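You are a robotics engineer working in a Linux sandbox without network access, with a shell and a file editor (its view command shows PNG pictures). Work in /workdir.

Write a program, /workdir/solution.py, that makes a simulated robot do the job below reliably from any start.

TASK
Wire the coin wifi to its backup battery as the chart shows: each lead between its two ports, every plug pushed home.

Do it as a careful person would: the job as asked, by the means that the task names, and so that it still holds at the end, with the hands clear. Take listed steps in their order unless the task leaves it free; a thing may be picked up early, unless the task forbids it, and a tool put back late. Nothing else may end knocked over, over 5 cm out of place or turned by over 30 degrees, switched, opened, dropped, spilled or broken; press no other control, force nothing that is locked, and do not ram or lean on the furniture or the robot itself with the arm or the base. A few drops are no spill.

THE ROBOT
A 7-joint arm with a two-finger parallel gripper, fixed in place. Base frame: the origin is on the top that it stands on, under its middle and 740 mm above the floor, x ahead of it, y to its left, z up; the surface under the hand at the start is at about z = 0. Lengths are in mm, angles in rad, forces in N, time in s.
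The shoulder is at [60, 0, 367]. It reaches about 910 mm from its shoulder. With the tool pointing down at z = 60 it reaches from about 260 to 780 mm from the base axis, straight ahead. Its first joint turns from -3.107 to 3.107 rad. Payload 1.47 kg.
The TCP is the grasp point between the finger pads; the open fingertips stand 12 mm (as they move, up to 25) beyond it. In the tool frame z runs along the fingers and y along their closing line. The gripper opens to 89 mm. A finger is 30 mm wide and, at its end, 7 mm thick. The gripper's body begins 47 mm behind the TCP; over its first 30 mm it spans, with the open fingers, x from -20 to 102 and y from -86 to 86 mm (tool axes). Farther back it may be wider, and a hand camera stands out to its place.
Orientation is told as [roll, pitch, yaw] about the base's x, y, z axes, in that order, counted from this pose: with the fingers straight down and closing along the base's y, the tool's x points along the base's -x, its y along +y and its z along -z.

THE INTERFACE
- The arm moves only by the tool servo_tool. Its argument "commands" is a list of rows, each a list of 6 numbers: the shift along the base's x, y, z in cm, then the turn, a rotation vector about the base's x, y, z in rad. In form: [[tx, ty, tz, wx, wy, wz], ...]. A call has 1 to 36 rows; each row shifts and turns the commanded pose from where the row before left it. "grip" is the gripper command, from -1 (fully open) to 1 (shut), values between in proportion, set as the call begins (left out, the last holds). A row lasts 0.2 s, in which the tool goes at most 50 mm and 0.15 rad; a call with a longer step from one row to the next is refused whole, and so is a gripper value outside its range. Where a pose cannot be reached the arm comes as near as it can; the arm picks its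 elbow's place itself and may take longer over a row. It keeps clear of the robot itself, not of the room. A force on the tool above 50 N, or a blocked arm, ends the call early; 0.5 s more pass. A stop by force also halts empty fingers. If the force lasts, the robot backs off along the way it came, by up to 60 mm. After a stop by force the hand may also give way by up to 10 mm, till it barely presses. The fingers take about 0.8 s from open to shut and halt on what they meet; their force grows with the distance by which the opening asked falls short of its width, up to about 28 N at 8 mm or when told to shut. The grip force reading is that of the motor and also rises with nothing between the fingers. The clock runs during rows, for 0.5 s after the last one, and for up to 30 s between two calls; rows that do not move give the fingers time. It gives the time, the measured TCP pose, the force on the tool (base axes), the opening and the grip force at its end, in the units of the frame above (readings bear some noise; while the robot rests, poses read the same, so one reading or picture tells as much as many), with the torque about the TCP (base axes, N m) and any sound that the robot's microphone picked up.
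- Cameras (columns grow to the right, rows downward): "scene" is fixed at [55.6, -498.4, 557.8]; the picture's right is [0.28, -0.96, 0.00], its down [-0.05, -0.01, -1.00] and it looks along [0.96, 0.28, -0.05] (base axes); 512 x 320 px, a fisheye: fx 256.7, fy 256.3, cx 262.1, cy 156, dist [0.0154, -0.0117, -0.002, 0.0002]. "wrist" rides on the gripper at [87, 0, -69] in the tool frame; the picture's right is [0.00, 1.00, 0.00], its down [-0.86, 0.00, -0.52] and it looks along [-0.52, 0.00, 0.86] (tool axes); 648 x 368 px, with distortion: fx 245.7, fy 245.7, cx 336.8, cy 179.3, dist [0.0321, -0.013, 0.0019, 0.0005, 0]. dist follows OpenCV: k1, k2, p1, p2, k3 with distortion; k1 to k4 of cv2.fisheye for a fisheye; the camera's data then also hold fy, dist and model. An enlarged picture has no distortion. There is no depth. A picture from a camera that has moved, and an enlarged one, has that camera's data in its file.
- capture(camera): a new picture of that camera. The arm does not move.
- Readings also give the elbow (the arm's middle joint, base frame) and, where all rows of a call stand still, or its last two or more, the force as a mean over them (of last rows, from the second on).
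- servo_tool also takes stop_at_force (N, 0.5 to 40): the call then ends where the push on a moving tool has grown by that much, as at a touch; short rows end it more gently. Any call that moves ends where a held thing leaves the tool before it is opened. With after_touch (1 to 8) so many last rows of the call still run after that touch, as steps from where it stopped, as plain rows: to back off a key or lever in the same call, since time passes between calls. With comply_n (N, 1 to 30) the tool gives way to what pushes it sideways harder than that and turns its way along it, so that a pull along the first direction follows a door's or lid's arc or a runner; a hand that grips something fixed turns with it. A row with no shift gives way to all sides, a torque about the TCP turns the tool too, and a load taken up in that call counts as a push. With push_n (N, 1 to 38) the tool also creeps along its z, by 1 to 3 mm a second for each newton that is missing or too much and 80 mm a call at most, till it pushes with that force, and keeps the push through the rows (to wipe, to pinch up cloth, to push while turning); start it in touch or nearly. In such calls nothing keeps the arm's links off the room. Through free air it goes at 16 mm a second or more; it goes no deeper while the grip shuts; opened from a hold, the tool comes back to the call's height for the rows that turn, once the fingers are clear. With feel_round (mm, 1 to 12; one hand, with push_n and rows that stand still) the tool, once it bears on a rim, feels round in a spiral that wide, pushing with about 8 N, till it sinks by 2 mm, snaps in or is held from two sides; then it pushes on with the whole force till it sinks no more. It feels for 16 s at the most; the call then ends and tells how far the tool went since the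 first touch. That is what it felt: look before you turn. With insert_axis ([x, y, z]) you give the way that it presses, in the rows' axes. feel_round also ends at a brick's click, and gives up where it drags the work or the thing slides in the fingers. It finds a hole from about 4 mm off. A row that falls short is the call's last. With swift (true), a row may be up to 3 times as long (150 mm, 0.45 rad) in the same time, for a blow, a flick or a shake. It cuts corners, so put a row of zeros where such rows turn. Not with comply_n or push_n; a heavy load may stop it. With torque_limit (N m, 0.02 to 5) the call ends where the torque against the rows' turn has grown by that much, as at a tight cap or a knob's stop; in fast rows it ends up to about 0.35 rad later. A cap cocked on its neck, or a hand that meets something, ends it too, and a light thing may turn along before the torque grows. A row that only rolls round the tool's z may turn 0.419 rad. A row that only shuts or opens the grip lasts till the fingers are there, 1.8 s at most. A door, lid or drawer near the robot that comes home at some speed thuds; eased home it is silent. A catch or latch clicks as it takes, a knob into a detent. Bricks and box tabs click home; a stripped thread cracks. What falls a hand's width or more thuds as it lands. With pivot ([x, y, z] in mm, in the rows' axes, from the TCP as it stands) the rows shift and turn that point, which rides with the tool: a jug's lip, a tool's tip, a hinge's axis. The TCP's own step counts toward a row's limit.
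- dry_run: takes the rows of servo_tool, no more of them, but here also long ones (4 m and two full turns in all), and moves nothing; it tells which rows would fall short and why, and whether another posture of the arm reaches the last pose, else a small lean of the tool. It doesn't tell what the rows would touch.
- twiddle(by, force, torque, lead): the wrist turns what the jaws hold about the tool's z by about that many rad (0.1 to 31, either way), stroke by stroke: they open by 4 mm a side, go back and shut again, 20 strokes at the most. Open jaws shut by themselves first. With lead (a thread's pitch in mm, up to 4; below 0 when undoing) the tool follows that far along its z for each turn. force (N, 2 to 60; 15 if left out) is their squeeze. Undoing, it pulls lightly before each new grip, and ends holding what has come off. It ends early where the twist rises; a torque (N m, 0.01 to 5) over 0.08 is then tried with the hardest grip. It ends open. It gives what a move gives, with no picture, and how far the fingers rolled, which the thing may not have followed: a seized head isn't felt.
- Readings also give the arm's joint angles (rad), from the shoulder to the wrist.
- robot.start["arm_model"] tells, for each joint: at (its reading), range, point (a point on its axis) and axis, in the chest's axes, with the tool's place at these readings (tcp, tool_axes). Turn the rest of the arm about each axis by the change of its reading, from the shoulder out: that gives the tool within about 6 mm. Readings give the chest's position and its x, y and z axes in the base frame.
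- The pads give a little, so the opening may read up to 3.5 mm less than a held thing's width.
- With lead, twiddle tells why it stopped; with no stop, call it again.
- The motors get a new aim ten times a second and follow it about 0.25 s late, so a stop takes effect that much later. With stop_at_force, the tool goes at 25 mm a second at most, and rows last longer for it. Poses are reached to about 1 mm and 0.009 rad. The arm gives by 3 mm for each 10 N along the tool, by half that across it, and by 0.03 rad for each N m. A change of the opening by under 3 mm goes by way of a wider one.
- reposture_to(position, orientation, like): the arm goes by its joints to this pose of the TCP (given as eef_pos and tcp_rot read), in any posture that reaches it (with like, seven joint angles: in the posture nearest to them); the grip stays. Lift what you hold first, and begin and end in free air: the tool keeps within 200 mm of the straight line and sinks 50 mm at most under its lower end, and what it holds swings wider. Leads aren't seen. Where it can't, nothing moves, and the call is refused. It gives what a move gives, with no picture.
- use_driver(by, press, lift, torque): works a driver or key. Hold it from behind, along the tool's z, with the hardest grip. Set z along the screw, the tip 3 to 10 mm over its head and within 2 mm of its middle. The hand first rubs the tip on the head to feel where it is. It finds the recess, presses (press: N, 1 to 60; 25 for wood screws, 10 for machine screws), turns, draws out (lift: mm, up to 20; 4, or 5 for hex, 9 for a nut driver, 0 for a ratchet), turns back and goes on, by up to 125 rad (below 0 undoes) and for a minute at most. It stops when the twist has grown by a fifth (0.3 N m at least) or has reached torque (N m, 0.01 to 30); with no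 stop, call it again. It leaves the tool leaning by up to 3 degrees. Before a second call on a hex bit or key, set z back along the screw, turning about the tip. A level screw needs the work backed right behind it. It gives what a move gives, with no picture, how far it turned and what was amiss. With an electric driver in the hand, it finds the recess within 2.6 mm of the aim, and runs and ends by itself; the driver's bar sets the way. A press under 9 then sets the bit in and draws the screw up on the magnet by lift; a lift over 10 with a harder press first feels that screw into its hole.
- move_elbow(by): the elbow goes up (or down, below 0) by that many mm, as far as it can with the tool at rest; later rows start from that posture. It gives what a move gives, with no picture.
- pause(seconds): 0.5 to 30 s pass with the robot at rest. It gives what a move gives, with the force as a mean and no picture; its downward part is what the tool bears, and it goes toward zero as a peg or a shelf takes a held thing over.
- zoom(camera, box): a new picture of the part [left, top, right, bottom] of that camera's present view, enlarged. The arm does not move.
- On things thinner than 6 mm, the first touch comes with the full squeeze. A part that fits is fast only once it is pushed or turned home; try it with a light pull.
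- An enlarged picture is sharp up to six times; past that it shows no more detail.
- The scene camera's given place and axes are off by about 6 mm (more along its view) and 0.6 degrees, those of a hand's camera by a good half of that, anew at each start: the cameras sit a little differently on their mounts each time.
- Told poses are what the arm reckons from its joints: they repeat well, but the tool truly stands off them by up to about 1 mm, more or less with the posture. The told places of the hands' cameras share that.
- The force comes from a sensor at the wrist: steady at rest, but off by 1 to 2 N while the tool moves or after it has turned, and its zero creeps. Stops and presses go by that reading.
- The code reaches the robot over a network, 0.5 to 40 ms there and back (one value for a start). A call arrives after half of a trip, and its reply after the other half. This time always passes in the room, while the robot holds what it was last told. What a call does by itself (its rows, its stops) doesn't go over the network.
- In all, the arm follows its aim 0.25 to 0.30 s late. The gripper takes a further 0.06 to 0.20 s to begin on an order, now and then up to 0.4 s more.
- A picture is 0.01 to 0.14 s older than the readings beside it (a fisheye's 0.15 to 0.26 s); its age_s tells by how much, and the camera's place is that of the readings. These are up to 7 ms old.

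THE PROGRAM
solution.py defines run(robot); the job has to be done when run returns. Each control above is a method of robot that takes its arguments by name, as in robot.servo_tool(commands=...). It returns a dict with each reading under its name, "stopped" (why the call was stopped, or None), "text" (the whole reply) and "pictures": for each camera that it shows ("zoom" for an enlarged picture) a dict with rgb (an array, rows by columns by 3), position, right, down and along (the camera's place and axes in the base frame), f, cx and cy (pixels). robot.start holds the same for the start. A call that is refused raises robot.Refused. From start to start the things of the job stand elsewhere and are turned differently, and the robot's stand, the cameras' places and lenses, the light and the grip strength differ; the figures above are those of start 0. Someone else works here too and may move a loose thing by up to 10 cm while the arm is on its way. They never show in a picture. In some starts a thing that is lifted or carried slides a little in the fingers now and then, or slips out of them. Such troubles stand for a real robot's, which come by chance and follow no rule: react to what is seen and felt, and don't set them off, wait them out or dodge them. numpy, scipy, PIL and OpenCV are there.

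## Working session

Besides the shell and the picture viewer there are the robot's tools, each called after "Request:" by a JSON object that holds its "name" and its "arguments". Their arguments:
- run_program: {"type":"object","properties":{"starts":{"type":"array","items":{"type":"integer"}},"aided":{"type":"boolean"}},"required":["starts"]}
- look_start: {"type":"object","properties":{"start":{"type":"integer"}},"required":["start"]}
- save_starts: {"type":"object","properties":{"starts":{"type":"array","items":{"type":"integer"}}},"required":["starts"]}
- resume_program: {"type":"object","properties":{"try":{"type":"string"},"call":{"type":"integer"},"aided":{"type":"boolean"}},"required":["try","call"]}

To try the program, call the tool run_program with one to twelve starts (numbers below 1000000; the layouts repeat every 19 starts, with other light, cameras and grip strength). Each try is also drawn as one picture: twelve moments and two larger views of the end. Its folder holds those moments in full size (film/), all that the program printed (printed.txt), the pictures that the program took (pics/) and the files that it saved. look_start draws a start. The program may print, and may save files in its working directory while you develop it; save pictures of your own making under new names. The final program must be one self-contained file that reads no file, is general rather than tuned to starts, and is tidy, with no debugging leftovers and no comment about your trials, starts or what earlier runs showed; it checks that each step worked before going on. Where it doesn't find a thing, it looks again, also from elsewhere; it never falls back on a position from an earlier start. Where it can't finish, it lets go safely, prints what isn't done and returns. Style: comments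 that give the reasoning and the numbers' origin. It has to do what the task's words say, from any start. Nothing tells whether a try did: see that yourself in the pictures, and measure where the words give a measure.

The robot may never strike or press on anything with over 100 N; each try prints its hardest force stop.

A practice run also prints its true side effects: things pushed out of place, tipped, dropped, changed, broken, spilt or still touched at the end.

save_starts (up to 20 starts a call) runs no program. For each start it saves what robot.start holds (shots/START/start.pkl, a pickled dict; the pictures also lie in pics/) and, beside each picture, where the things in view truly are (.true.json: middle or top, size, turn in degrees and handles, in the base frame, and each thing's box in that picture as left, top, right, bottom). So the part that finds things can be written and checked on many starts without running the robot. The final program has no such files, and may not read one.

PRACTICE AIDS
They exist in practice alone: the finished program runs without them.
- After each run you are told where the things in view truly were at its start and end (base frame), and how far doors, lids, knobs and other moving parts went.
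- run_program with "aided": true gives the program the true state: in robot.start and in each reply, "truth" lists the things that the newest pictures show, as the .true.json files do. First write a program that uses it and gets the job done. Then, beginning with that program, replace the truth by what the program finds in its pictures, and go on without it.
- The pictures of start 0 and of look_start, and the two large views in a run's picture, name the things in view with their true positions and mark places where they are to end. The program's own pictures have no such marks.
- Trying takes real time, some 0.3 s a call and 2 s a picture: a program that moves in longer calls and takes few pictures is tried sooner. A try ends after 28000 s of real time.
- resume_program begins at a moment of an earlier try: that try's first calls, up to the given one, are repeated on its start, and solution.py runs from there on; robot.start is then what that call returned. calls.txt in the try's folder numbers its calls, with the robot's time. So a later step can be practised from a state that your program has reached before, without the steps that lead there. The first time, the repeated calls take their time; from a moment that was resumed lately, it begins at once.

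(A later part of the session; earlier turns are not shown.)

```bash
cd /workdir/w && cat src/a_head.py src/b_kin.py src/c_arm.py
```

```text
"""Wire the coin wifi to its backup battery.

The battery, the router and the coin box are screwed to the table in a row, and
three leads lie loose in front of them. With the wrist camera alone the program
  1. finds the row, then every port, and with the ports calibrates the camera;
  2. looks over the table, takes a plug by its sides, measures how it sits in the
     fingers, and pushes it into its port until it is heard to snap home;
  3. first moves a plug that is covered, hemmed in or awkward to reach to a better place;
  4. checks all six ports by sight at the end, and redoes what is not seated.
Lengths are in mm, angles in rad and forces in N, in the base frame unless stated.
"""
from dataclasses import dataclass
from itertools import islice

import cv2
import numpy as np
from scipy import ndimage
from scipy.optimize import least_squares
from scipy.sparse.csgraph import dijkstra
from scipy.spatial.distance import cdist
from scipy.spatial.transform import Rotation

# ------------------------------------------------------------------ the job

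# The chart: lead -> its (device, port) on the left and on the right, seen from the front.
CHART = {
    "red": (("battery", "12 V"), ("router", "POWER")),
    "yellow": (("router", "LAN"), ("coin box", "DATA")),
    "blue": (("battery", "5 V"), ("coin box", "POWER")),
}


@dataclass(frozen=True)
class DeviceType:
    """A device's casing. Offsets run to the right, seen from the front."""
    colour: str
    width: float
    depth: float
    height: float
    row_offset: float   # from the router, roughly; it only guides the first search
    ports: dict         # label -> offset from the middle of the front


# Sizes of casings, ports and plugs are triangulated from wrist pictures.
DEVICES = {
    "battery": DeviceType("black", 170, 90, 100, -230, {"5 V": -50, "9 V": 0, "12 V": 50}),
    "router": DeviceType("white", 180, 100, 94, 0, {"POWER": -55, "WAN": 0, "LAN": 55}),
    "coin box": DeviceType("orange", 140, 110, 164, 220, {"DATA": -33, "POWER": 33}),
}
FLAT_PORTS = ("WAN", "LAN", "DATA")   # oblong holes; the others are round
PORT_HEIGHT = 50.0
RING_RADIUS = 10.5                    # the grey ring printed round every hole


@dataclass(frozen=True)
class PlugType:
    """A plug's frame: origin in the middle of the body's front, x along the pin, z up."""
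    half: float     # half the side of the square body
    length: float   # of the body
    pin: float      # how far the pin or tongue stands out
    boot: float     # radius of the boot where it leaves the body


PLUGS = {
    "red": PlugType(6.5, 28.0, 10.0, 4.0),
    "yellow": PlugType(7.5, 28.0, 13.0, 4.3),
    "blue": PlugType(6.5, 28.0, 10.0, 4.0),
}
MIDDLE = np.array([-14.0, 0.0, 0.0])  # of the body
BOOT_LENGTH, BOOT_END = 10.0, 2.8     # the tapered boot behind the body, its end radius
WIRE_RADIUS = 2.0

# ----------------------------------------------------------------- the hand

# The hand leans forward by this much while it holds a level plug. A housing stands out
# 57 mm on the side away from the camera, 100 mm above the plug, and would meet the tall
# coin box below 22 degrees.
LEAN = np.radians(25)
# The middle of the fingertips' end edge in the tool frame (found by touching the table;
# it holds for openings up to 30 mm).
TIP = np.array([0.0, 0.0, 25.4])
FINGER_WIDTH = 30.0
FULL_GAP = 89.0
FINGER_THICKNESS = 7.0

# ----------------------------------------------------------------- geometry

UP = np.array([0.0, 0.0, 1.0])
TOOL_DOWN = np.diag([-1.0, 1.0, -1.0])   # the tool's axes at roll = pitch = yaw = 0


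class Trouble(Exception):
    """A step did not work; the message tells what was seen or felt."""


def unit(v):
    return v / np.linalg.norm(v, axis=-1, keepdims=True)


def wrap(angle):
    return (angle + np.pi) % (2 * np.pi) - np.pi


def level(heading):
    """The level unit vector with this azimuth."""
    return np.array([np.cos(heading), np.sin(heading), 0.0])


def azimuth(v):
    return np.arctan2(v[..., 1], v[..., 0])


def turn(axis, angle):
    """Rotation matrix about "x", "y" or "z"; an array of angles gives a stack of them."""
    angle = np.asarray(angle, float)
    k = "xyz".index(axis)
    i, j = (k + 1) % 3, (k + 2) % 3
    m = np.zeros(angle.shape + (3, 3))
    m[..., k, k] = 1
    m[..., i, i] = m[..., j, j] = np.cos(angle)
    m[..., j, i] = np.sin(angle)
    m[..., i, j] = -np.sin(angle)
    return m


def grid(*axes):
    """All combinations of the given coordinates, one per row."""
    return np.stack(np.meshgrid(*axes, indexing="ij"), -1).reshape(-1, len(axes)).astype(float)


class Pose:
    """A frame: origin p and axes R (columns). a @ b is b, given in a, seen from outside."""

    def __init__(self, p=(0, 0, 0), R=None):
        self.p = np.array(p, float)
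        self.R = np.eye(3) if R is None else R

    @staticmethod
    def from_vector(v):
        """From a shift and a rotation vector."""
        return Pose(v[:3], Rotation.from_rotvec(v[3:6]).as_matrix())

    def __matmul__(self, other):
        return Pose(self.out(other.p), self.R @ other.R)

    def inverse(self):
        return Pose(-self.R.T @ self.p, self.R.T)

    def out(self, points):
        """Points given in this frame, in outer coordinates."""
        return np.asarray(points, float) @ self.R.T + self.p

    def into(self, points):
        return (np.asarray(points, float) - self.p) @ self.R

    def shifted(self, by):
        return Pose(self.p + by, self.R)

    def step_to(self, other):
        """Shift and rotation vector, in outer axes, that lead to the other pose."""
        return other.p - self.p, Rotation.from_matrix(other.R @ self.R.T).as_rotvec()

    def toward(self, other, part):
        shift, spin = self.step_to(other)
        return Pose(self.p + part * shift, Rotation.from_rotvec(part * spin).as_matrix() @ self.R)

    @property
    def ahead(self):
        return self.R[:, 0]

    @property
    def heading(self):
        return azimuth(self.ahead)


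def hand_axes(heading, lean):
    """Tool axes with the camera looking toward this azimuth and the fingers leaning that way."""
    return turn("z", heading) @ turn("y", -lean) @ TOOL_DOWN


# --------------------------------------------------------------- kinematics

class Kinematics:
    """The arm's joints turn about z, y, z, y, z, y, z when it stands straight up."""

    def __init__(self, start):
        model = start["arm_model"]
        points = np.array(model["point"] + [model["tcp"]], float)
        axes = np.array(model["axis"], float)
        for i, angle in enumerate(model["at"]):   # turn every joint back to zero
            back = Rotation.from_rotvec(-angle * unit(axes[i]))
            points[i + 1:] = points[i] + back.apply(points[i + 1:] - points[i])
            axes = back.apply(axes)
        self.shoulder = points[1] + start["chest position"]
        self.upper, self.fore, self.hand = np.diff(points[[1, 3, 5, 7]], axis=0) * [1, 0, 1]
        self.low, self.high = np.array(model["range"]).T

    def forward(self, q):
        """TCP, tool axes, elbow and wrist for one posture or a stack of them."""
        upper = turn("z", q[..., 0]) @ turn("y", q[..., 1]) @ turn("z", q[..., 2])
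        fore = upper @ turn("y", q[..., 3])
        hand = fore @ turn("z", q[..., 4]) @ turn("y", q[..., 5])
        elbow = self.shoulder + upper @ self.upper
        wrist = elbow + fore @ self.fore
        return wrist + hand @ self.hand, hand @ turn("z", q[..., 6] + np.pi), elbow, wrist

    def pose(self, q):
        return Pose(*self.forward(q)[:2])

    def slack(self, q):
        """How far the joint nearest to its end is from it."""
        return np.minimum(q - self.low, self.high - q).min(-1)

    def postures(self, pose):
        """The postures that reach a pose, with the last joint in steps of 2 degrees.

        That joint fixes the wrist's place, whose distance gives the elbow's bend. The arm
        then swings about the shoulder-wrist line till the forearm is square to joint 6.
        """
        q7 = np.linspace(-np.pi, np.pi, 180, endpoint=False)
        hand = pose.R @ turn("z", -q7 - np.pi)
        span = pose.p - hand @ self.hand - self.shoulder
        reach = np.linalg.norm(span, axis=1)
        a, b = np.linalg.norm(self.upper), np.linalg.norm(self.fore)
        straight = np.arctan2(*self.upper[::2]) - np.arctan2(*self.fore[::2])
        found = []
        with np.errstate(invalid="ignore", divide="ignore"):   # NaN stands for out of reach
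            q4 = straight + np.arccos((reach ** 2 - a * a - b * b) / (2 * a * b))
            bent = self.upper + turn("y", q4) @ self.fore
            slant = np.arctan2(bent[:, 0], bent[:, 2])
            aim = turn("z", azimuth(span)) @ turn("y", np.arccos(span[:, 2] / reach))
            x, y, z = np.einsum("nji,nj->in", aim, hand[:, :, 1])
            swing = np.arccos(-z / np.tan(q4 - slant) / np.hypot(x, y))
            for sign in (1, -1):
                upper = aim @ turn("z", np.arctan2(y, x) + sign * swing) @ turn("y", -slant)
                wrist = (upper @ turn("y", q4)).transpose(0, 2, 1) @ hand
                q = np.column_stack([
                    azimuth(upper[:, :, 2]), np.arccos(upper[:, 2, 2]),
                    np.arctan2(upper[:, 2, 1], -upper[:, 2, 0]), q4,
                    np.arctan2(-wrist[:, 0, 1], wrist[:, 1, 1]),
                    np.arctan2(-wrist[:, 2, 0], wrist[:, 2, 2]), q7])
                mirrored = q * [1, -1, 1, 1, 1, 1, 1]   # the shoulder's second solution
                mirrored[:, [0, 2]] = wrap(q[:, [0, 2]] + np.pi)
                found += [q, mirrored]
            q = np.vstack(found)
            # Short straight moves need some travel left in every joint and in the elbow.
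            return q[(self.slack(q) > 0.1) & (q[:, 3] > straight + 0.3)]


# Balls (x, y, z, radius; tool frame) that cover the nearly shut hand above its fingertips,
# from its outline in side and front pictures.
HAND_BALLS = np.vstack([
    grid([-8, 8], [-18, 18], [5, -12], [11]),       # fingers
    grid([0], [-28, 28], [-32], [16]),              # their links
    grid([0], [-48, 48], [-50], [17]),              # knuckles
    grid([0], [-27, 0, 27], [-70, -95], [29]),      # body
    grid([-12, 12], [-36, 36], [-76], [17]),
    grid([0], [-14, 14], [-125, -160], [39]),
    grid([-42], [0], [-92, -110], [19]),            # the housing opposite the camera
    [[93, 0, -82, 22], [62, 0, -105, 12]],          # camera and its stalk
    grid([0], [0], [-205, -245], [48]),             # wrist
])

MAST = ((-140, 145, 0), (-65, 220, 1000))   # on the robot's plate: lowest and highest corner
CHART_HEIGHT = 360.0                        # the tallest thing on the table


class Room:
    """What the arm has to keep off, as boxes."""

    def __init__(self):
        self.boxes = []
        self.add(Pose(), (-2000, -2000, -100), (2000, 2000, 0))   # table
        self.add(Pose(), (-140, -140, 0), (142, 220, 102))        # the plate under the robot
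        self.add(Pose(), (0, -65, 0), (120, 65, 400))             # the robot's column
        self.add(Pose(), *MAST)
        self.fixed = len(self.boxes)

    def add(self, frame, low, high):
        low, high = np.array(low, float), np.array(high, float)
        self.boxes.append((frame @ Pose((low + high) / 2), (high - low) / 2))

    def bar_unseen(self, hand):
        """Until the devices are found, the chart may stand anywhere, and a wall may run
        right beside the robot's plate, or just beyond the place where the hand is."""
        self.add(Pose(), (-2000, -2000, 0), (2000, 2000, CHART_HEIGHT))
        for side in (1, -1):
            wall = max(240, side * hand[1] + 150)
            self.add(Pose(R=turn("z", side * np.pi / 2)), (wall, -2000, 0), (2000, 2000, 2000))

    def set_devices(self, fronts, plugs=()):
        """Fronts have their origin at the foot of the front's middle and x into the device."""
        del self.boxes[self.fixed:]
        for name, kind in DEVICES.items():
            self.add(fronts[name], (0, -kind.width / 2, 0), (kind.depth, kind.width / 2, kind.height))
        router = fronts["router"]
        self.add(router, (70, -90, 0), (105, 90, 170))         # its aerials
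        # The chart stands behind the row and the wall behind the chart. Nothing needs
        # doing there, so that whole zone is barred.
        self.add(router, (130, -420, 0), (400, 300, CHART_HEIGHT))
        self.add(router, (290, -2000, 0), (600, 2000, 2000))
        for plug in plugs:   # seated plugs, with the stiff first piece of their wire
            self.add(plug, (-50, -8, -8), (0, 8, 8))

    def clearance(self, centres, radii):
        """Least gap between the room and the balls along the last-but-one axis."""
        gaps = []
        for frame, half in self.boxes:
            beyond = np.abs(frame.into(centres)) - half
            distance = np.linalg.norm(np.maximum(beyond, 0), axis=-1) + np.minimum(beyond.max(-1), 0)
            gaps.append((distance - radii).min(-1))
        return np.min(gaps, axis=0)

    def hand_clearance(self, pose):
        return self.clearance(pose.out(HAND_BALLS[:, :3]), HAND_BALLS[:, 3])


# ------------------------------------------------------------------- motion

STILL = [0.0] * 6
# Fingertips at this TCP height pass 25 mm over seated plugs and their arching wires.
TRAVEL_HEIGHT = 112.0
FOREARM_RADIUS = 65.0


class Arm:
    """Long moves go by planned postures, since the last joint cannot turn through the
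    heading that faces away from the robot; short ones go in straight lines."""

    def __init__(self, robot):
        self.robot = robot
        self.kin = Kinematics(robot.start)
        self.room = Room()
        self.reading = robot.start
        self.bad_postures = []   # goals of moves that failed; later plans shun them
        self.at_rest = True
        self.sounds = ""
        self.aim = self.pose     # the commanded pose, from which the rows of a call count

    @property
    def pose(self):
        spin = Rotation.from_euler("xyz", self.reading["tcp_rot"]).as_matrix()
        return Pose(self.reading["eef_pos"], spin @ TOOL_DOWN)

    @property
    def joints(self):
        return np.array(self.reading["joint angles"])

    @property
    def gap(self):
        return self.reading["finger_gap"]

    @property
    def force(self):
        return np.array(self.reading.get("mean force", self.reading["force"]))

    def servo(self, rows, **options):
        self.reading = self.robot.servo_tool(commands=[[float(v) for v in row] for row in rows], **options)
        self.at_rest = True
        self.sounds += str(self.reading.get("heard") or "")
        if self.reading["stopped"] or "out of reach" in self.reading:
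            self.aim = self.pose
            return False
        return True

    def set_gap(self, gap):
        self.servo([STILL], grip=float(1 - 2 * gap / FULL_GAP))

    def slide(self, goal, speed=150.0, **options):
        """Go in a straight line (speed in mm/s); True if nothing ended the move early."""
        shift, spin = self.aim.step_to(goal)
        count = np.ceil(max(np.linalg.norm(shift) / (0.2 * speed), np.linalg.norm(spin) / 0.12))
        count = int(np.clip(count, 1, 34))
        if min(self.room.hand_clearance(self.aim.toward(goal, part)) for part in np.linspace(0, 1, 6)) < 4:
            options.setdefault("stop_at_force", 8)   # within the model's error, the hand feels its way
        self.aim = goal
        return self.servo([np.r_[shift / 10, spin] / count] * count + [STILL], **options)

    def rise(self, height=TRAVEL_HEIGHT):
        if self.aim.p[2] < height - 3:
            self.slide(self.aim.shifted(UP * (height - self.aim.p[2])))

    def link_clearance(self, q):
        """For a stack of postures, the forearm's gap to the room and to the robot's shoulder."""
        _, _, elbow, wrist = self.kin.forward(q)
        forearm = elbow[:, None] + np.linspace(0, 1, 5)[:, None] * (wrist - elbow)[:, None]
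        housing = self.kin.shoulder + turn("z", q[:, 0]) @ [0, 90, 0]   # it bulges out to the left
        to_shoulder = np.linalg.norm(forearm - housing[:, None], axis=-1).min(1) - 75
        return np.minimum(self.room.clearance(forearm, 0), to_shoulder) - FOREARM_RADIUS

    def options(self, pose, margin=3.0):
        """The collision-free postures for a pose, and a cost for each: low for a high
        elbow, an untwisted arm, joints far from their ends and a forearm far from the room."""
        if self.room.hand_clearance(pose) < margin:
            return np.empty((0, 7)), np.empty(0)
        q = self.kin.postures(pose)
        elbow_height, gap = self.kin.forward(q)[2][:, 2], self.link_clearance(q)
        cost = (((660 - elbow_height) / 200) ** 2 + (q[:, 2] / 1.2) ** 2 + (q[:, 4] / 1.7) ** 4
                + 0.15 / self.kin.slack(q) + 20 / np.maximum(gap, 1))
        for bad in self.bad_postures:
            cost += 20 * ramp(np.linalg.norm(q - bad, axis=1), 1.2, 0)
        keep = (gap > 10) & (elbow_height > 330)
        return q[keep], cost[keep]

    def reaches(self, pose, margin=3.0):
        return len(self.options(pose, margin)[0]) > 0

    def plan(self, poses, from_here=False):
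        """The cheapest unbroken chain of postures through the poses (or None), and its cost."""
        before, total, layers = self.joints[None], np.zeros(1), []
        for pose in poses:
            q, cost = self.options(pose)
            change = np.abs(before[:, None] - q[None])
            if layers or from_here:
                # Up to 0.9 rad a joint, the tool stays near the line between two poses.
                effort = np.where(change.max(-1) < 0.9, 3 * (change ** 2).sum(-1), np.inf)
            else:
                effort = 0.5 * np.linalg.norm(change[..., :6], axis=-1)   # spinning the hand is free
            ways = total[:, None] + effort
            if not np.isfinite(ways).any():
                return None, np.inf
            layers.append((q, ways.argmin(0)))
            before, total = q, ways.min(0) + cost
        chain, index = [], total.argmin()
        for q, came_from in layers[::-1]:
            chain.append(q[index])
            index = came_from[index]
        return chain[::-1], total.min()

    def take_posture(self, q):
        place, axes, _, _ = self.kin.forward(q)
        try:
            self.reading = self.robot.reposture_to(
                position=place.tolist(), like=q.tolist(),
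                orientation=Rotation.from_matrix(axes @ TOOL_DOWN).as_euler("xyz").tolist())
        except self.robot.Refused as refusal:
            self.bad_postures.append(q)
            raise Trouble(f"a move was refused: {refusal}") from None
        self.aim = Pose(place, axes)
        self.at_rest = False   # the call returns with the last few millimetres still to go
        if self.reading["stopped"] or np.linalg.norm(self.pose.p - place) > 10:
            self.aim = self.pose
            self.bad_postures.append(q)
            raise Trouble(f"a move ended early: {self.reading['stopped']}")

    def settle(self):
        if not self.at_rest:
            self.servo([STILL])

    def sweep(self, start, end):
        """Along the even turn of all joints: the hand's and the forearm's gap to the room,
        the hand's height, and how far the fingers point down."""
        q = np.linspace(start, end, int(np.abs(end - start).max() / 0.06) + 3)
        place, axes, _, _ = self.kin.forward(q)
        balls = place[:, None] + HAND_BALLS[:, :3] @ axes.transpose(0, 2, 1)
        return np.column_stack([self.room.clearance(balls, HAND_BALLS[:, 3]), self.link_clearance(q),
                                (balls[..., 2] - HAND_BALLS[:, 3]).min(1), -axes[:, 2, 2]])

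    def route(self, goal):
        """Postures that lead to the goal: direct if that is clear, else by a small detour."""
        start = self.joints
        direct = self.sweep(start, goal)
        # A gap of 35 mm also covers wide open fingers, and a height of 90 mm clears the
        # leads. Where the start or the goal has less, that is the standard.
        needed = np.minimum([35, 35, 90, 0.3], direct[[0, -1]].min(0) - [2, 5, 5, 0.1])
        if (direct > needed).all():
            return [goal]
        offsets = np.random.default_rng(0).normal(size=(600, 7)) * np.linspace(0.1, 0.8, 600)[:, None]
        for offset in offsets * [1, 1, 1, 1, 1, 1, 0.2]:
            for vias in ([(start + goal) / 2 + offset], [start + offset, goal + offset]):
                way = [start, *vias, goal]
                if (self.kin.slack(np.array(vias)).min() > 0.1
                        and all((self.sweep(a, b) > needed).all() for a, b in zip(way, way[1:]))):
                    return way[1:]
        self.bad_postures.append(goal)
        raise Trouble("there is no clear way for the arm")

    def travel(self, goal):
        """Bring the empty hand to a posture."""
        self.rise()
        for end in self.route(goal):
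            self.swing(self.joints, end)

    def swing(self, start, end):
        """Turn the joints evenly, in halves where the tool's arc is more than reposture_to takes."""
        arc = self.kin.forward(np.linspace(start, end, 9))[0]
        bulge = np.linalg.norm(arc - np.linspace(arc[0], arc[-1], 9), axis=1).max()
        if bulge > 150 or arc[:, 2].min() < arc[[0, -1], 2].min() - 35:
            self.swing(start, (start + end) / 2)
            self.swing((start + end) / 2, end)
            return
        try:
            self.take_posture(end)
        except Trouble:
            self.take_posture(start)   # away from whatever was in the way
            raise

    def go(self, poses):
        """Bring the empty hand to one of these poses, earlier and easier ones preferred."""
        poses = [pose for pose in poses if self.room.hand_clearance(pose) > 20]
        for _ in range(3):
            plans = [self.plan([pose]) for pose in poses]
            ranked = [(cost + 0.5 * k, k) for k, (chain, cost) in enumerate(plans) if chain]
            if not ranked:
                break
            try:
                self.travel(plans[min(ranked)[1]][0][0])
                return True
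            except Trouble as trouble:
                print(f"Trying another way: {trouble}")
        return False
```

```bash
cd /workdir/w && sed -n 1,380p src/i_job.py
```

```text
# ------------------------------------------------------------------ gripping

OPEN_GAP = 26.0       # 5 mm or more on each side of a plug, yet narrow among the wires
CARRY_HEIGHT = 80.0   # of a carried plug; seated plugs and their wires reach up to 58
SNAG_FORCE = 5.0      # dragging a lead takes under 1 N, and a latched plug stands 12 N
CRAMPED = 70.0        # nearer to a casing than this, the hand's knuckles do not fit beside it
FRONT_FREE = 3.5      # the fingers end this far short of the plug's front and let it go home


def tip_corners(gap):
    outer = gap / 2 + FINGER_THICKNESS
    return TIP + grid([-FINGER_WIDTH / 2, FINGER_WIDTH / 2], [-outer, outer], [0])


@dataclass(frozen=True)
class Grip:
    """A way to set the fingers astride a lead."""
    lean: float          # of the fingers toward the pin
    roll: float = 0.0    # about the lead; it tilts the hand away from a device beside it
    flip: bool = False   # the camera on the pin's side

    def at(self, spot, depth, floor=1.0):
        """The tool pose at a spot (x along the lead). The fingertips go at most depth
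        below the spot and stay floor above the table."""
        rolled = spot.R @ turn("x", self.roll)
        axes = rolled @ hand_axes(np.pi * self.flip, self.lean)
        pose = Pose(spot.p - axes @ TIP, axes)
        to_depth = depth - FINGER_WIDTH / 2 * abs(np.sin(self.lean))
        to_floor = (pose.out(tip_corners(OPEN_GAP))[:, 2].min() - floor) / rolled[2, 2]
        return pose.shifted(-rolled[:, 2] * min(to_depth, to_floor))


def other_grips(rolls):
    """Grips that do for moving a lead over the table, the firmest first (rolls in degrees)."""
    return [Grip(np.radians(lean), np.radians(roll), flip)
            for roll in rolls for lean in (0, 20, -20, 40) for flip in (False, True)]


def above(grip, height):
    """The pose from which the fingers come down on a grip without moving across the lead."""
    closing = grip.R[:, 1]
    return grip.shifted(height * unit(UP - closing * closing[2]))


def way_down(grip):
    near = above(grip, 28)
    return [near.shifted(UP * max(TRAVEL_HEIGHT - near.p[2], 20)), near, grip]


def lying_flat(pose, height):
    return Pose(pose.p * [1, 1, 0] + height * UP, turn("z", pose.heading))


def steps_between(start, end):
    """Poses after start up to end, near enough to each other for Arm.plan."""
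    shift, spin = start.step_to(end)
    count = int(np.ceil(max(np.linalg.norm(shift) / 80, np.linalg.norm(spin) / 0.42, 2)))
    return [start.toward(end, k / count) for k in range(1, count + 1)]


# ---------------------------------------------------------- one end of a lead

class Connection:
    """Brings one plug of a lead into one port."""

    def __init__(self, job, colour, device, label):
        self.job, self.arm, self.eye = job, job.arm, job.eye
        self.colour, self.kind = colour, PLUGS[colour]
        self.device, self.label = device, label
        self.home = False
        self.turns = 0         # how often its loose plug has been tackled
        self.early_pulls = 0   # how often its plug was moved before its turn
        self.setbacks = 0      # failures since its wire was last pulled to a new lie
        self.missed = []       # places where the fingers failed to catch its wire
        self.held = None       # the held plug's pose in the tool frame
        self.grip, self.roll = Grip(LEAN), 0.0   # for plugging in; see choose_approach

    def __str__(self):
        return f"{self.colour} lead to {self.device} {self.label}"

    @property
    def port(self):
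        return port_pose(self.job.fronts, self.device, self.label)

    @property
    def partner(self):
        return next(c for c in self.job.connections if c.colour == self.colour and c is not self)

    def rolled(self, place):
        return place @ Pose(R=turn("x", self.roll))

    def stand_off(self, height):
        """A place before the port, just so far off that the camera sees the hole over the plug."""
        distance = np.interp(np.degrees(self.grip.lean), [14, 25], [30, 50])
        return self.port @ Pose((-distance, 0, height - PORT_HEIGHT))

    def holding_at(self, place):
        """The tool pose that has the held plug at this place, rolled as it is to go in."""
        return self.rolled(place) @ self.held.inverse()

    # -- looking

    def zoom_on(self, plug, margin):
        return self.eye.zoom(plug.out(grid([-40 - margin, 13 + margin], [-8 - margin, 8 + margin], [-8, 8])))

    def go_over_plug(self, rough):
        """Bring the camera over a plug, with nothing in between if possible. A lamp's glare
        can bleach its top, so after a setback it is seen from another side."""
        heading = rough.heading + np.radians((0, 70, -70)[self.setbacks % 3])
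        poses = [self.eye.pose_to_see(rough.p, heading + np.radians(angle), np.radians(dip), distance)
                 for dip, distance in ((68, 215), (55, 300)) for angle in (0, 40, -40, 90, -90, 180)]
        sights = [np.linspace(rough.out(MIDDLE), pose.out(self.eye.mount.p), 30)[2:] for pose in poses]
        unblocked = [pose for pose, sight in zip(poses, sights) if self.arm.room.clearance(sight, 10) > 0]
        return self.arm.go(unblocked) or self.arm.go(poses)

    def look_at_plug(self, rough):
        """Measure the loose plug below the camera; returns its pose and the view."""
        view = self.zoom_on(rough, 24)
        end_for_end = rough @ Pose(2 * MIDDLE, turn("z", np.pi))
        plug, agreement = max((fit_plug([view], self.colour, guess, (10, 10, 1, 0.05, 0.05, 0.3), (4, 1.5, 0.5))
                               for guess in (rough, end_for_end)), key=lambda fit: fit[1])
        print("top", agreement, rough.into(plug.p)) #dbg
        if agreement < 0.6:
            self.job.disproved.append(rough)
            raise Trouble("the plug is not where it was seen")
        return plug, view

    def look_at_port(self):
        """The pose of the plug that sticks in the port, or None if the port is seen to be empty."""
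        port = self.port
        for aside in (0, 30, -30):
            # The fingers hide what lies beyond the point looked at, so that point is behind the port.
            headings = port.heading + np.radians(sorted(range(-60, 61, 15), key=lambda angle: abs(angle - aside)))
            if not self.arm.go([self.eye.pose_to_see(port.p + 20 * level(heading), heading, np.radians(dip), 290)
                                for dip in (60, 45) for heading in headings]):
                continue
            view = self.zoom_on(port, 16)
            view.hide(port.out(grid([0, 40], [-9, 9], [-8, 8])))   # its mirror image in the glossy casing
            plug, agreement = fit_plug([view], self.colour, self.rolled(port),
                                       (8, 0.5, 0.2, 0.1, 0.05, 0.05), (4, 1.5, 0.4))
            print("in port", self, agreement, port.into(plug.p), port_likeness(view, port, self.device, self.label, 3).max()) #dbg
            if agreement > 0.6:
                return plug
            if port_likeness(view, port, self.device, self.label, 3).max() > 0.8:   # 0.7 with a plug in it
                return None
        raise Trouble("neither a plug nor the empty port shows")

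    def other_wire_within(self, view, points):
        return np.count_nonzero(view.sample(view.other_leads(self.colour), points) > 0.7) > 5

    def other_wires(self, leads):
        return np.vstack([lead.wire for colour, lead in leads.items() if colour != self.colour])

    def wire_course(self, plug, leads):
        return trace_wire(leads[self.colour].wire, plug.out((-self.kind.length - BOOT_LENGTH, 0, 0)))

    # -- planning

    def grip_pose(self, plug, grip, floor=1.0):
        spot = plug @ Pose((-FRONT_FREE - FINGER_WIDTH / 2 * np.cos(grip.lean), 0, 0))
        return grip.at(spot, self.kind.half - 1, floor)

    def choose_approach(self):
        """Settle how the hand stands at the port. Less lean lifts the camera over what is
        behind it, and a round pin lets the hand tilt toward the robot at a far port."""
        rated = []
        for more_lean, roll in np.radians(grid([0, -6, -11], [0] if self.label in FLAT_PORTS else range(-45, 46, 15))):
            self.grip, self.roll = Grip(LEAN + more_lean), roll
            _, cost = self.arm.plan([self.grip_pose(self.rolled(place), self.grip)
                                     for place in (self.stand_off(CARRY_HEIGHT), self.stand_off(PORT_HEIGHT), self.port)])
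            rated.append((cost + 30 * (abs(more_lean) + abs(roll)), self.grip, self.roll))
        _, self.grip, self.roll = min(rated, key=lambda entry: entry[0])
        print("approach", self, np.degrees([self.grip.lean, self.roll]), _) #dbg

    def ways_to_port(self, start):
        """Ways for a lifted plug to before the port, each a list of its poses. They run
        straight, or bow out from the row or in toward the robot."""
        end = self.stand_off(CARRY_HEIGHT)
        inward = level(azimuth(self.arm.kin.shoulder - start.p))
        # Turned through the heading toward its other end, the lead would get a curl. That
        # does no harm to the contact, but it is kept as a last resort.
        outward = azimuth(self.port.p - self.partner.port.p)
        spins = [wrap(end.heading - outward) - wrap(start.heading - outward)]
        if self.turns > 3 and abs(spins[0]) > 2.6:
            spins.append(spins[0] - np.sign(spins[0]) * 2 * np.pi)
        for spin in spins:
            count = int(np.ceil(max(np.linalg.norm(end.p - start.p) / 80, abs(spin) / 0.42, 2)))
            for bow in (0, -50 * end.ahead, -100 * end.ahead, 100 * inward):
                yield [Pose(start.p + part * (end.p - start.p) + bow * np.sin(np.pi * part),
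                            turn("z", start.heading + part * spin) @ turn("x", part ** 2 * self.roll))
                       for part in np.linspace(0, 1, count + 1)]

    def plan_to_port(self, plug):
        """Postures that lead down to a loose plug (three of them) and carry it to before
        the port; None if there are none."""
        pose = self.grip_pose(plug, self.grip)
        hand = plug.inverse() @ pose
        if self.arm.plan(way_down(pose))[0]:
            for way in self.ways_to_port(lying_flat(plug, CARRY_HEIGHT)):
                chain, _ = self.arm.plan(way_down(pose) + [place @ hand for place in way + [self.rolled(self.port)]])
                if chain:
                    return chain[:-1]
        return None

    def fenced_off(self, start, end, leads):
        """Does the loop of a finished lead lie across the straight way between two points?"""
        way = np.linspace(start[:2], end[:2], 60)
        return any(cdist(way, leads[c.colour].wire[:, :2]).min(initial=np.inf) < 6
                   for c in self.job.connections if c.home and c.partner.home)

    def would_hook(self, plug, leads):
        """A plug that lies beyond its port is carried back over its own wire, and so would
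        hook its lead round a loop that lies in between."""
        beyond = (plug.p - self.port.p) @ (self.port.p - self.partner.port.p) > 0
        return beyond and self.fenced_off(plug.p, self.port.p, leads)

    def place_cost(self, plug, place, leads):
        """How bad it is to lay the plug down at this place."""
        ahead, aside, _ = self.job.row.into(place.out(MIDDLE))
        crowd = cdist(place.out(grid([-40, -20, 0], [0], [0])), self.other_wires(leads)).min(initial=np.inf)
        reach = np.linalg.norm((place.p - self.arm.kin.shoulder)[:2])
        cost = (np.linalg.norm(place.p - plug.p) / 100 + 3 * ramp(crowd, 35, 10) + 4 * ramp(-ahead, 130, 50)
                + abs(wrap(place.heading - plug.heading)) + abs(wrap(place.heading - self.port.heading))
                + 9 * ramp(-ahead, 280, 380) + 9 * ramp(abs(aside), 380, 520)   # the table's edges
                + 4 * ramp(reach, 300, 150) + 4 * ramp(reach, 650, 800)
                + 4 * self.would_hook(place, leads))
        if self.partner.home:   # the lead must not be pulled taut
            now, then = np.linalg.norm([plug.p, place.p] - self.partner.port.out((-60, 0, 0)), axis=1)
            cost += 0.2 * max(then - max(now, 220), 0)
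        return cost

    def better_places(self, plug, leads, spin=0.0, lever=0.0):
        """Poses near the plug's and turned by spin, best first, from which it can be taken
        to its port even if it ends up turned a little. lever is the distance from the plug
        at which its wire is gripped, or 0 for a grip on the plug itself."""
        plug = lying_flat(plug, self.kind.half)

        def cost(place):
            along, across, _ = plug.into(place.p)
            pushed = max(along if lever else -along, 0)   # a pushed wire buckles
            return self.place_cost(plug, place, leads) + pushed / (20 if lever else 80) + abs(across) * lever / 8000

        places = [plug.shifted(distance * level(heading)) @ Pose(R=turn("z", spin))
                  for distance, heading in grid([50, 85, 120, 170], np.radians(np.arange(0, 360, 30)))]
        places.sort(key=cost)
        for place in places[:24]:
            if all(self.plan_to_port(place @ Pose(R=turn("z", off))) for off in (0.15, -0.15)):
                yield place
        if lever:   # any better lie will do, as the plug can then be taken and turned
            yield from places[:2]

    # -- handling

    def take(self, plug, top_view, chain, grip):
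        """Close the fingers on a loose plug. The chain begins with the way down to it."""
        arm, half = self.arm, self.kind.half
        arm.travel(chain[0])
        arm.take_posture(chain[1])
        # The second view gives the height, and shows if the plug has been moved meanwhile.
        plug, agreement = fit_plug([top_view, self.zoom_on(plug, 14)], self.colour, plug,
                                   (4, 4, 3, 0.12, 0.12, 0.15), (1.5, 0.4))
        print("both", agreement, plug.p, np.degrees(Rotation.from_matrix(plug.R).as_euler("xyz"))) #dbg
        if agreement < 0.7:
            raise Trouble("two looks at the plug disagree")
        if plug.out(MIDDLE)[2] < half + 1.5 and plug.R[2, 2] > np.cos(0.1):
            plug = lying_flat(plug, half)
        else:   # it rests on a wire; the pads will take out its roll
            plug = Pose(plug.p, turn("z", plug.heading) @ turn("y", -np.arcsin(plug.ahead[2])))
        # Fingers that stay above a wire beside the plug do not pinch it.
        swept = self.grip_pose(plug, grip).out(TIP + grid(np.arange(-16, 17), np.arange(-21, 22), [0]))
        crowded = self.setbacks % 2 or self.other_wire_within(top_view, swept[swept[:, 2] < 7])
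        floor = 2 * WIRE_RADIUS + 0.7 if crowded and not grip.roll else 1.0
        self.close_on(plug @ Pose(R=turn("x", grip.roll)), self.grip_pose(plug, grip, floor), askew=grip.roll != 0)
        print("closed", crowded, arm.gap) #dbg

    def close_on(self, plug, pose, askew):
        """Come down to the pose and shut the fingers; if askew, they may hold the plug by its edges."""
        arm = self.arm
        arm.slide(above(pose, 18))
        arm.slide(pose, speed=25, stop_at_force=6)
        if np.linalg.norm(arm.pose.p - pose.p) > 4.5:
            raise Trouble("the fingers met something on their way down")
        arm.set_gap(0)
        self.held = arm.pose.inverse() @ plug
        self.held.p[1] = 0   # the pads centre it
        if not -1.0 < arm.gap - 2 * self.kind.half < (self.kind.half if askew else 1.0):
            self.held = None
            raise Trouble(f"the fingers closed to {arm.gap} mm, which is not the plug's width")

    def check_held(self):
        if self.arm.gap < 2 * self.kind.half - 3:
            self.held = None
            raise Trouble("the plug slipped out of the fingers")

    def measure_held(self):
        """See how the plug sits in the fingers now; it may have slid on the way."""
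        # If its mirror image in the casing blurs its outline, another height parts the two.
        for height in (CARRY_HEIGHT, CARRY_HEIGHT - 15, CARRY_HEIGHT + 25):
            self.arm.slide(self.holding_at(self.stand_off(height)))
            self.check_held()
            guess = self.arm.pose @ self.held
            view = self.eye.zoom(guess.out(grid([-40, 0], [-14, 14], [-18, 20])))
            plug = fit_held_plug(view, self.colour, guess, (2.0, 2.0, 0.1))
            if plug:
                break
        else:
            raise Trouble("the plug does not show between the fingers")
        print("held", guess.into(plug.p), np.degrees(Pose().step_to(guess.inverse() @ plug)[1][1])) #dbg
        self.held = view.tool.inverse() @ plug
        reach = self.held.into(tip_corners(0))[:, 0].max()
        if not -12 < reach < 0 or self.arm.room.hand_clearance(self.holding_at(self.port)) < -3:
            raise Trouble("the plug sits badly in the fingers")

    def follow(self, chain):
        """Carry the plug through these postures, feeling for a snagged lead."""
        arm = self.arm
        for posture in chain:
            before = arm.joints
            arm.slide(arm.kin.pose(posture), stop_at_force=SNAG_FORCE)
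            self.check_held()
            if arm.reading["stopped"]:
                arm.slide(arm.kin.pose(before))
                raise Trouble("the lead is snagged")
            # In a straight move the arm picks its own elbow. If that is far from the planned
            # one, the step, now known to be free, is made again by the joints.
            astray = np.abs(posture - arm.joints).max()
            if astray > 0.6:
                arm.take_posture(before)
            if astray > 0.12:
                arm.take_posture(posture)

    def release(self):
        arm, self.held = self.arm, None
        arm.set_gap(OPEN_GAP)
        back = arm.aim @ Pose((0, 0, -35))
        arm.slide(back if arm.room.hand_clearance(back) > 4 else above(arm.aim, 30))

    def put_down(self):
        """Lay the held plug on the table, clear of the fronts, and let go."""
        arm, row = self.arm, self.job.row
        plug = arm.aim @ self.held
        if plug.p[2] > 25:
            arm.slide(arm.aim.shifted(-row.ahead * max(row.into(plug.p)[0] + CRAMPED, 0)), stop_at_force=8)
            plug = arm.aim @ self.held
            arm.slide(arm.aim.shifted(UP * (self.kind.half - plug.p[2])), stop_at_force=4)
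        self.release()

    # -- plugging in

    def carry(self, chain):
        arm = self.arm
        drawn_back = arm.aim.shifted(6 * UP - 15 * (arm.aim @ self.held).ahead)
        if arm.room.hand_clearance(drawn_back) > 8:
            arm.slide(drawn_back, speed=60)   # sheds a wire that lies on the pin
        self.follow(chain)

    def standing_out(self):
        return -self.port.into(self.arm.pose.out(self.held.p))[0]

    def press(self, force):
        """Push along the port's axis with this force, then ease off (a stop by force does that itself)."""
        arm, ahead = self.arm, self.port.ahead
        # The arm gives by up to a millimetre for each newton, so the aim lies well beyond.
        if arm.slide(arm.aim.shifted(ahead * (self.standing_out() + force)), speed=6, stop_at_force=force):
            arm.slide(arm.aim.shifted(ahead * ((arm.pose.p - arm.aim.p) @ ahead)))
        print("push", self.port.into(arm.pose.out(self.held.p)), arm.sounds, arm.force @ self.port.R) #dbg

    def push(self):
        """Push the plug home; True if it is latched afterwards."""
        arm = self.arm
        self.press(13)
        if self.standing_out() > self.kind.pin - 2.5:
            return False   # the pin bears on the casing
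        # The detent takes 7 N, and the friction of a pin that leans on the hole's side comes on top.
        for force in (18, 25):
            self.press(force)
            if "snap" in arm.sounds:
                return True
        # No snap, so it may have been latched already: then it withstands a pull.
        return self.standing_out() < 3 and not arm.slide(arm.aim.shifted(-9 * self.port.ahead), speed=5,
```

```bash
cd /workdir/w && sed -n 381,740p src/i_job.py
```

```text
                                                         stop_at_force=SNAG_FORCE)

    def line_up(self):
        """Bring the pin's tip to just before the hole."""
        arm, port = self.arm, self.port
        self.measure_held()
        arm.slide(self.holding_at(self.stand_off(PORT_HEIGHT)))
        # Seen from this posture, the hole shares the errors of the arm and the camera with the plug.
        view = self.eye.zoom(port.out(grid([0], [0], [-22, 22])))
        score, shift = peak(port_likeness(view, port, self.device, self.label, 4, 8 if self.label in FLAT_PORTS else 6))
        print("port", score, shift) #dbg
        goal = self.holding_at(port @ Pose(shift * (score > 0.7) - (self.kind.pin + 4, 0, 0)))
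        arm.slide(goal, speed=60)
        for _ in range(2):   # the arm stops up to a millimetre off its aim
            miss = goal.out(self.held.p) - arm.pose.out(self.held.p)
            print("miss", miss @ port.R) #dbg
            if np.linalg.norm(np.cross(miss, port.ahead)) > 0.25:
                arm.slide(arm.aim.shifted(miss))

    def insert(self):
        arm, port = self.arm, self.port
        for _ in range(3):
            self.line_up()
            arm.sounds = ""
            if self.push():
                return self.finish()
            arm.servo([STILL] * 3, push_n=8, feel_round=4, insert_axis=port.ahead.tolist())
            print("felt", port.into(arm.pose.out(self.held.p)), arm.sounds) #dbg
            arm.aim = arm.pose   # feeling round leaves the hand askew
            arm.slide(self.holding_at(Pose(arm.pose.out(self.held.p), port.R)))
            if self.push():
                return self.finish()
            arm.slide(arm.aim.shifted(-20 * port.ahead), speed=20, stop_at_force=8)
        raise Trouble("the plug does not go in")

    def finish(self):
        self.release()
        self.home = True

    def push_again(self, plug):
        """Take hold of a plug that sticks in the port, and push it home. One that is less
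        than half in droops, so it is gripped lower and laid down for a fresh start."""
        droops = self.port.into(plug.p)[0] < -self.kind.pin / 2
        pose = self.grip_pose(plug.shifted(-13 * droops * UP), self.grip)
        chain, _ = self.arm.plan(way_down(pose))
        if not chain:
            raise Trouble("the hand cannot get at the plug in the port")
        self.arm.travel(chain[0])
        self.close_on(plug, pose, askew=True)
        self.arm.sounds = ""
        if droops:
            self.put_down()
        elif self.push():
            self.finish()
        else:
            raise Trouble("the plug does not latch")

    # -- freeing a plug

    def move_by_plug(self, plug, top_view, leads):
        """Lay the plug down at a better place, with whatever grip gets at it."""
        arm = self.arm
        places = [place for spin in np.radians([0, 35, -35, 70, -70])
                  for place in islice(self.better_places(plug, leads, spin), 1)]
        places.sort(key=lambda place: self.place_cost(plug, place, leads))
        for grip in other_grips((0, 10, -10, 17, -17)):
            pose = self.grip_pose(plug, grip)
            held = pose.inverse() @ plug @ Pose(R=turn("x", grip.roll))
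            for place in places if arm.reaches(pose) else ():
                way = steps_between(above(pose, 20), place.shifted(20 * UP) @ held.inverse())
                chain, _ = arm.plan(way_down(pose) + way)
                if chain:
                    print("move by plug", grip, self.job.row.into(plug.p), self.job.row.into(place.p)) #dbg
                    self.take(plug, top_view, chain, grip)
                    arm.slide(above(arm.aim, 20), speed=60)
                    self.follow(chain[3:])
                    arm.slide(place @ self.held.inverse(), stop_at_force=4)
                    self.release()
                    return True
        return False

    def wire_holds(self, plug, leads):
        """The spots on the plug's wire, each with a grip, where the open fingers fit in."""
        course = self.wire_course(plug, leads)
        spots = [Pose(course[k] * [1, 1, 0] + WIRE_RADIUS * UP, turn("z", azimuth(course[k - 2] - course[k + 2])))
                 for k in range(4, min(len(course) - 20, 70), 3)]
        shunned = np.vstack([self.other_wires(leads), *self.missed])
        room_needed = np.linalg.norm(tip_corners(OPEN_GAP)[0] - TIP) + 1
        return [(spot, grip) for spot in spots if cdist([spot.p], shunned).min(initial=np.inf) > room_needed
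                for grip in other_grips((0,)) if self.arm.reaches(grip.at(spot, WIRE_RADIUS, 0))]

    def move_by_wire(self, plug, leads, over_loops=False):
        """Pull the plug to a better place by its wire; over_loops lets the fingers cross finished leads."""
        holds = self.wire_holds(plug, leads)
        if not holds:
            return False
        for place in islice(self.better_places(plug, leads, lever=np.linalg.norm(holds[0][0].p - plug.p)),
                            8 if over_loops else 3):
            shift = (place.p - plug.p) * [1, 1, 0]
            # Sideways, the plug follows only a grip close to it. Backward, a grip farther
            # off keeps the slack from buckling next to the plug and turning it.
            best = max(-shift @ plug.ahead, 0) ** 2 / np.linalg.norm(shift)
            for spot, grip in sorted(holds, key=lambda hold: abs(np.linalg.norm(hold[0].p - plug.p) - best)):
                lever, stretched = np.linalg.norm([spot.p - plug.p, spot.p + shift - plug.p], axis=1)
                stays_slack = lever > 130 and stretched < lever + 25
                if stays_slack or (not over_loops and self.fenced_off(spot.p, spot.p + shift, leads)):
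                    continue
                pose = grip.at(spot, WIRE_RADIUS, 0)
                chain, _ = self.arm.plan(way_down(pose) + steps_between(pose, pose.shifted(shift)))
                if chain:
                    print("move by wire", round(np.linalg.norm(spot.p - plug.p)), grip, self.job.row.into(plug.p), self.job.row.into(place.p), "OVER" * over_loops) #dbg
                    self.pull_wire(spot, grip, chain, shift)
                    return True
        return False

    def pull_wire(self, spot, grip, chain, shift):
        arm, self.setbacks = self.arm, 0
        arm.travel(chain[0])
        # Seen along its length, the wire's place across does not depend on its height.
        around = grid(np.arange(-14, 15), np.arange(-18, 19), [0])
        view = self.eye.zoom(spot.out(1.5 * around))
        on_wire = around[view.sample(view.mask(self.colour), spot.out(around)) > 0.5]
        if len(on_wire) < 40:
            raise Trouble("the wire is not where it was seen")
        slope, aside = np.polyfit(on_wire[:, 0], on_wire[:, 1], 1)
        self.touch_down(grip.at(spot @ Pose((0, aside, 0), turn("z", np.clip(slope, -0.2, 0.2))), WIRE_RADIUS, 0))
        arm.set_gap(0)
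        print("wire", aside, slope, arm.gap) #dbg
        if arm.gap < 1:   # on a wire it reads 2 to 3.7 mm
            self.missed.append(spot.p)
            raise Trouble("the fingers missed the wire")
        arm.slide(above(arm.aim, 8), speed=60)   # over the other wires
        arm.slide(arm.aim.shifted(shift), stop_at_force=SNAG_FORCE)
        print("towed", arm.gap) #dbg
        self.release()

    def touch_down(self, pose):
        """Lower the fingertips till they feel the table, and lift them just off it."""
        self.arm.slide(above(pose, 14))
        self.arm.slide(above(pose, -2), speed=12, stop_at_force=3)
        self.arm.slide(above(self.arm.aim, 0.5))

    def rake(self, plug, leads):
        """With shut fingers, draw a lead away from the fronts where no grip fits beside them."""
        arm, row = self.arm, self.job.row
        shift = -CRAMPED * row.ahead
        points = row.into([plug.out(MIDDLE), *self.wire_course(plug, leads)[:60:2]])
        for ahead, aside, _ in points[points[:, 0] > -CRAMPED]:
            for lean in np.radians([25, 35, 14]):
                half_tip = FINGER_WIDTH / 2 * np.cos(lean)
                behind = ahead + self.kind.half + 2.5 + half_tip
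                spot = row @ Pose((behind, aside, 0))
                if behind + half_tip > -3 or self.fenced_off(spot.p, spot.p + shift, leads):
                    continue
                pose = Grip(lean).at(spot, 0, 0)
                chain, _ = arm.plan(way_down(pose) + steps_between(pose, pose.shifted(shift)))
                if chain:
                    print("move by rake", ahead, aside, lean) #dbg
                    self.setbacks = 0
                    arm.travel(chain[0])
                    arm.set_gap(0)
                    self.touch_down(pose)
                    arm.slide(arm.aim.shifted(shift), stop_at_force=SNAG_FORCE)
                    self.release()
                    return True
        return False

    def drag(self, plug, leads):
        """Move the plug without taking hold of it, by the tidiest means that is possible."""
        return (self.move_by_wire(plug, leads) or self.rake(plug, leads)
                or self.move_by_wire(plug, leads, over_loops=True))

    # -- the whole step

    def obstructed(self, plug, view, leads):
        """Does another wire lie across the plug, or another plug where a finger has to go?"""
        spine = plug.out(grid(np.arange(-self.kind.length - BOOT_LENGTH - 4, 0, 0.5), [-0.5, 0.5], [3]))
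        neighbours = [other for colour, lead in leads.items() if colour != self.colour for other in lead.plugs]
        return (self.other_wire_within(view, spine)
                or any(np.linalg.norm(other.out(MIDDLE) - plug.out(MIDDLE)) < 28 for other in neighbours))

    def advance(self, rough, leads):
        """Plug in the loose plug seen at this pose, or else make that possible; False if
        nothing can be done for it."""
        self.turns += 1
        rough = lying_flat(rough, self.kind.half)
        if not self.go_over_plug(rough):
            return self.drag(rough, leads)
        plug, view = self.look_at_plug(rough)
        chain = self.plan_to_port(plug)
        print("hemmed", self.would_hook(plug, leads), "covered", self.obstructed(plug, view, leads), "chain", bool(chain), self.job.row.into(plug.p), np.degrees(wrap(plug.heading - self.job.row.heading))) #dbg
        if self.obstructed(plug, view, leads) and self.turns % 12:   # taking it anyway is the last resort
            return self.drag(plug, leads)
        # The means take turns, so that none which does not help is tried over and over.
        by_wire = self.turns % 4 if self.would_hook(plug, leads) else not chain and self.turns % 2
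        if (by_wire or self.setbacks >= 2) and self.move_by_wire(plug, leads):
            return True
        if not chain:
            return self.move_by_plug(plug, view, leads) or self.drag(plug, leads)
        self.take(plug, view, chain, self.grip)
        self.carry(chain[3:])
        self.insert()
        return True


# ------------------------------------------------------------- the whole job

class Job:
    def __init__(self, robot):
        self.arm = Arm(robot)
        self.eye = Eye(self.arm)
        self.fronts = {}
        self.disproved = []   # poses of supposed plugs that a close look did not bear out
        self.connections = [Connection(self, colour, *end) for colour, ends in CHART.items() for end in ends]

    @property
    def row(self):
        return self.fronts["router"]

    def survey(self):
        self.fronts = find_row(self.arm, self.eye)
        self.arm.set_gap(OPEN_GAP)
        find_ports(self.arm, self.eye, self.fronts)
        for connection in self.connections:
            self.arm.room.set_devices(self.fronts, [c.port for c in self.connections if c is not connection])
            connection.choose_approach()

    def look_over_table(self, colour):
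        """Map the leads, from more places while a loose plug of this colour is missing."""
        loose = sum(c.colour == colour and not c.home for c in self.connections)
        views, leads = [], None
        # The fingers hide what is beyond the point looked at: ahead, aside, degrees turned.
        for stations in (((20, 170, 0), (20, -220, 0)), ((-60, 330, 55), (-60, -380, -55)), ((-170, 0, 0),)):
            for ahead, aside, turned in stations:
                if self.arm.go([self.eye.pose_to_see(self.row.out((ahead, aside, 0)), self.row.heading + np.radians(turned + angle),
                                                     np.radians(dip), 430)
                                for angle in (0, 25, -25, 50, -50) for dip in (64, 54)]):
                    views.append(self.eye.look())
                    self.hide_fixtures(views[-1])
            if views:
                leads = map_leads(views, self.row, self.disproved)
                if len(leads[colour].plugs) >= loose:
                    break
        if leads is None:
            raise Trouble("there is no place to see the table from")
        return leads

    def hide_fixtures(self, view):
        """Keep the navy mast, the print on the casings and the seated plugs out of the map."""
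        xs, ys, _ = np.transpose(MAST)
        for height in range(100, 450, 50):   # piece by piece, as it may pass behind the camera
            piece = grid(xs, ys, [height, height + 50])
            if view.camera.into(piece)[:, 2].min() > 0:
                view.hide(piece)
        for name, kind in DEVICES.items():
            view.hide(self.fronts[name].out(grid([0, kind.depth], [-kind.width / 2, kind.width / 2], [15, kind.height])))
        for connection in self.connections:
            if connection.home:
                view.hide(connection.port.out(grid([-32, 0], [-10, 10], [-10, 10])))

    def clear_fronts(self, colour, leads):
        """A finished lead can keep the hand from a plug that lies close to the fronts, and from its
        wire too. So before the lead of this colour goes in, such a plug is pulled into the open;
        True if one was."""
        for other in PLUGS:
            ends = [c for c in self.connections if c.colour == other != colour and not c.home]
            for plug in leads[other].plugs[:len(ends)]:
                end = min(ends, key=lambda c: np.linalg.norm(c.port.p - plug.p))
                ahead, aside, _ = self.row.into(plug.out(MIDDLE))
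                if end.early_pulls < 2 and ahead > -CRAMPED and abs(aside) < 320:
                    end.early_pulls += 1
                    print("move by clearing", end, self.row.into(plug.p)) #dbg
                    if end.drag(lying_flat(plug, end.kind.half), leads):
                        return True
        return False

    def work_on(self, connection):
        leads = self.look_over_table(connection.colour)
        if self.clear_fronts(connection.colour, leads):
            return
        lead, partner = leads[connection.colour], connection.partner
        side = unit(connection.port.p - partner.port.p)
        plugs = lead.plugs[:1 if partner.home else 2]
        print("==", connection, len(lead.plugs)) #dbg
        known_end = partner.port.p
        if len(plugs) == 1 and not partner.home and (plugs[0].p - lead.wire.mean(0)) @ side < 0:
            known_end = plugs.pop().p   # the only plug in sight is the other end's
        if plugs:
            if not connection.advance(max(plugs, key=lambda plug: plug.p @ side), leads):
                raise Trouble("the hand can get neither at the plug nor at its wire")
            return
        plug = connection.look_at_port()
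        if plug and connection.setbacks < 2:
            connection.push_again(plug)
            return
        # The plug hangs too loosely in the port to be gripped, or it is hidden, presumably
        # just beyond the end of what shows of its wire. Either way, a pull brings it out.
        if len(lead.wire) < 100:
            raise Trouble("the lead is not in sight")
        if plug is None:
            course = trace_wire(lead.wire, known_end)
            onward = unit(course[-1] - course[-min(6, len(course))])
            plug = Pose(course[-1] + 40 * onward, turn("z", azimuth(onward)))
        if not connection.drag(plug, leads):
            raise Trouble("the plug is not on the table, and its wire is out of reach")

    def inspect(self, connection):
        plug = connection.look_at_port()
        if plug is None:
            connection.home = False
        elif connection.port.into(plug.p)[0] < -1.8:   # the look is good to about a millimetre
            connection.home = False
            self.update_room()
            connection.push_again(plug)

    def update_room(self):
        self.arm.room.set_devices(self.fronts, [c.port for c in self.connections if c.home])

    def attempt(self, step, connection):
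        """Run a step; if it goes wrong, leave the hand empty and free."""
        self.update_room()
        try:
            step(connection)
        except (Trouble, self.arm.robot.Refused) as trouble:
            print(f"{connection}: {trouble}")
            if connection.held:
                connection.put_down()
            elif abs(self.arm.gap - OPEN_GAP) > 3:
                connection.release()
            connection.setbacks += 1

    def wire_up(self):
        """Work through the connections and inspect them all, in rounds till nothing is left to do."""
        for _ in range(4):
            for connection in self.connections:
                for _ in range(8):   # one that is stuck may come free while the others are done
                    if not connection.home:
                        self.attempt(self.work_on, connection)
            for connection in sorted(self.connections, key=lambda c: self.row.into(c.port.p)[1]):
                if connection.home:
                    self.attempt(self.inspect, connection)
            if all(c.home for c in self.connections):
                return


def run(robot):
    job = Job(robot)
    try:
        job.survey()
        job.wire_up()
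    except (Trouble, robot.Refused) as trouble:
        print(f"Stopped: {trouble}")
    job.arm.rise(200)
    left = [str(c) for c in job.connections if not c.home]
    print("Not done: " + "; ".join(left) if left else "All six plugs are home.")
```

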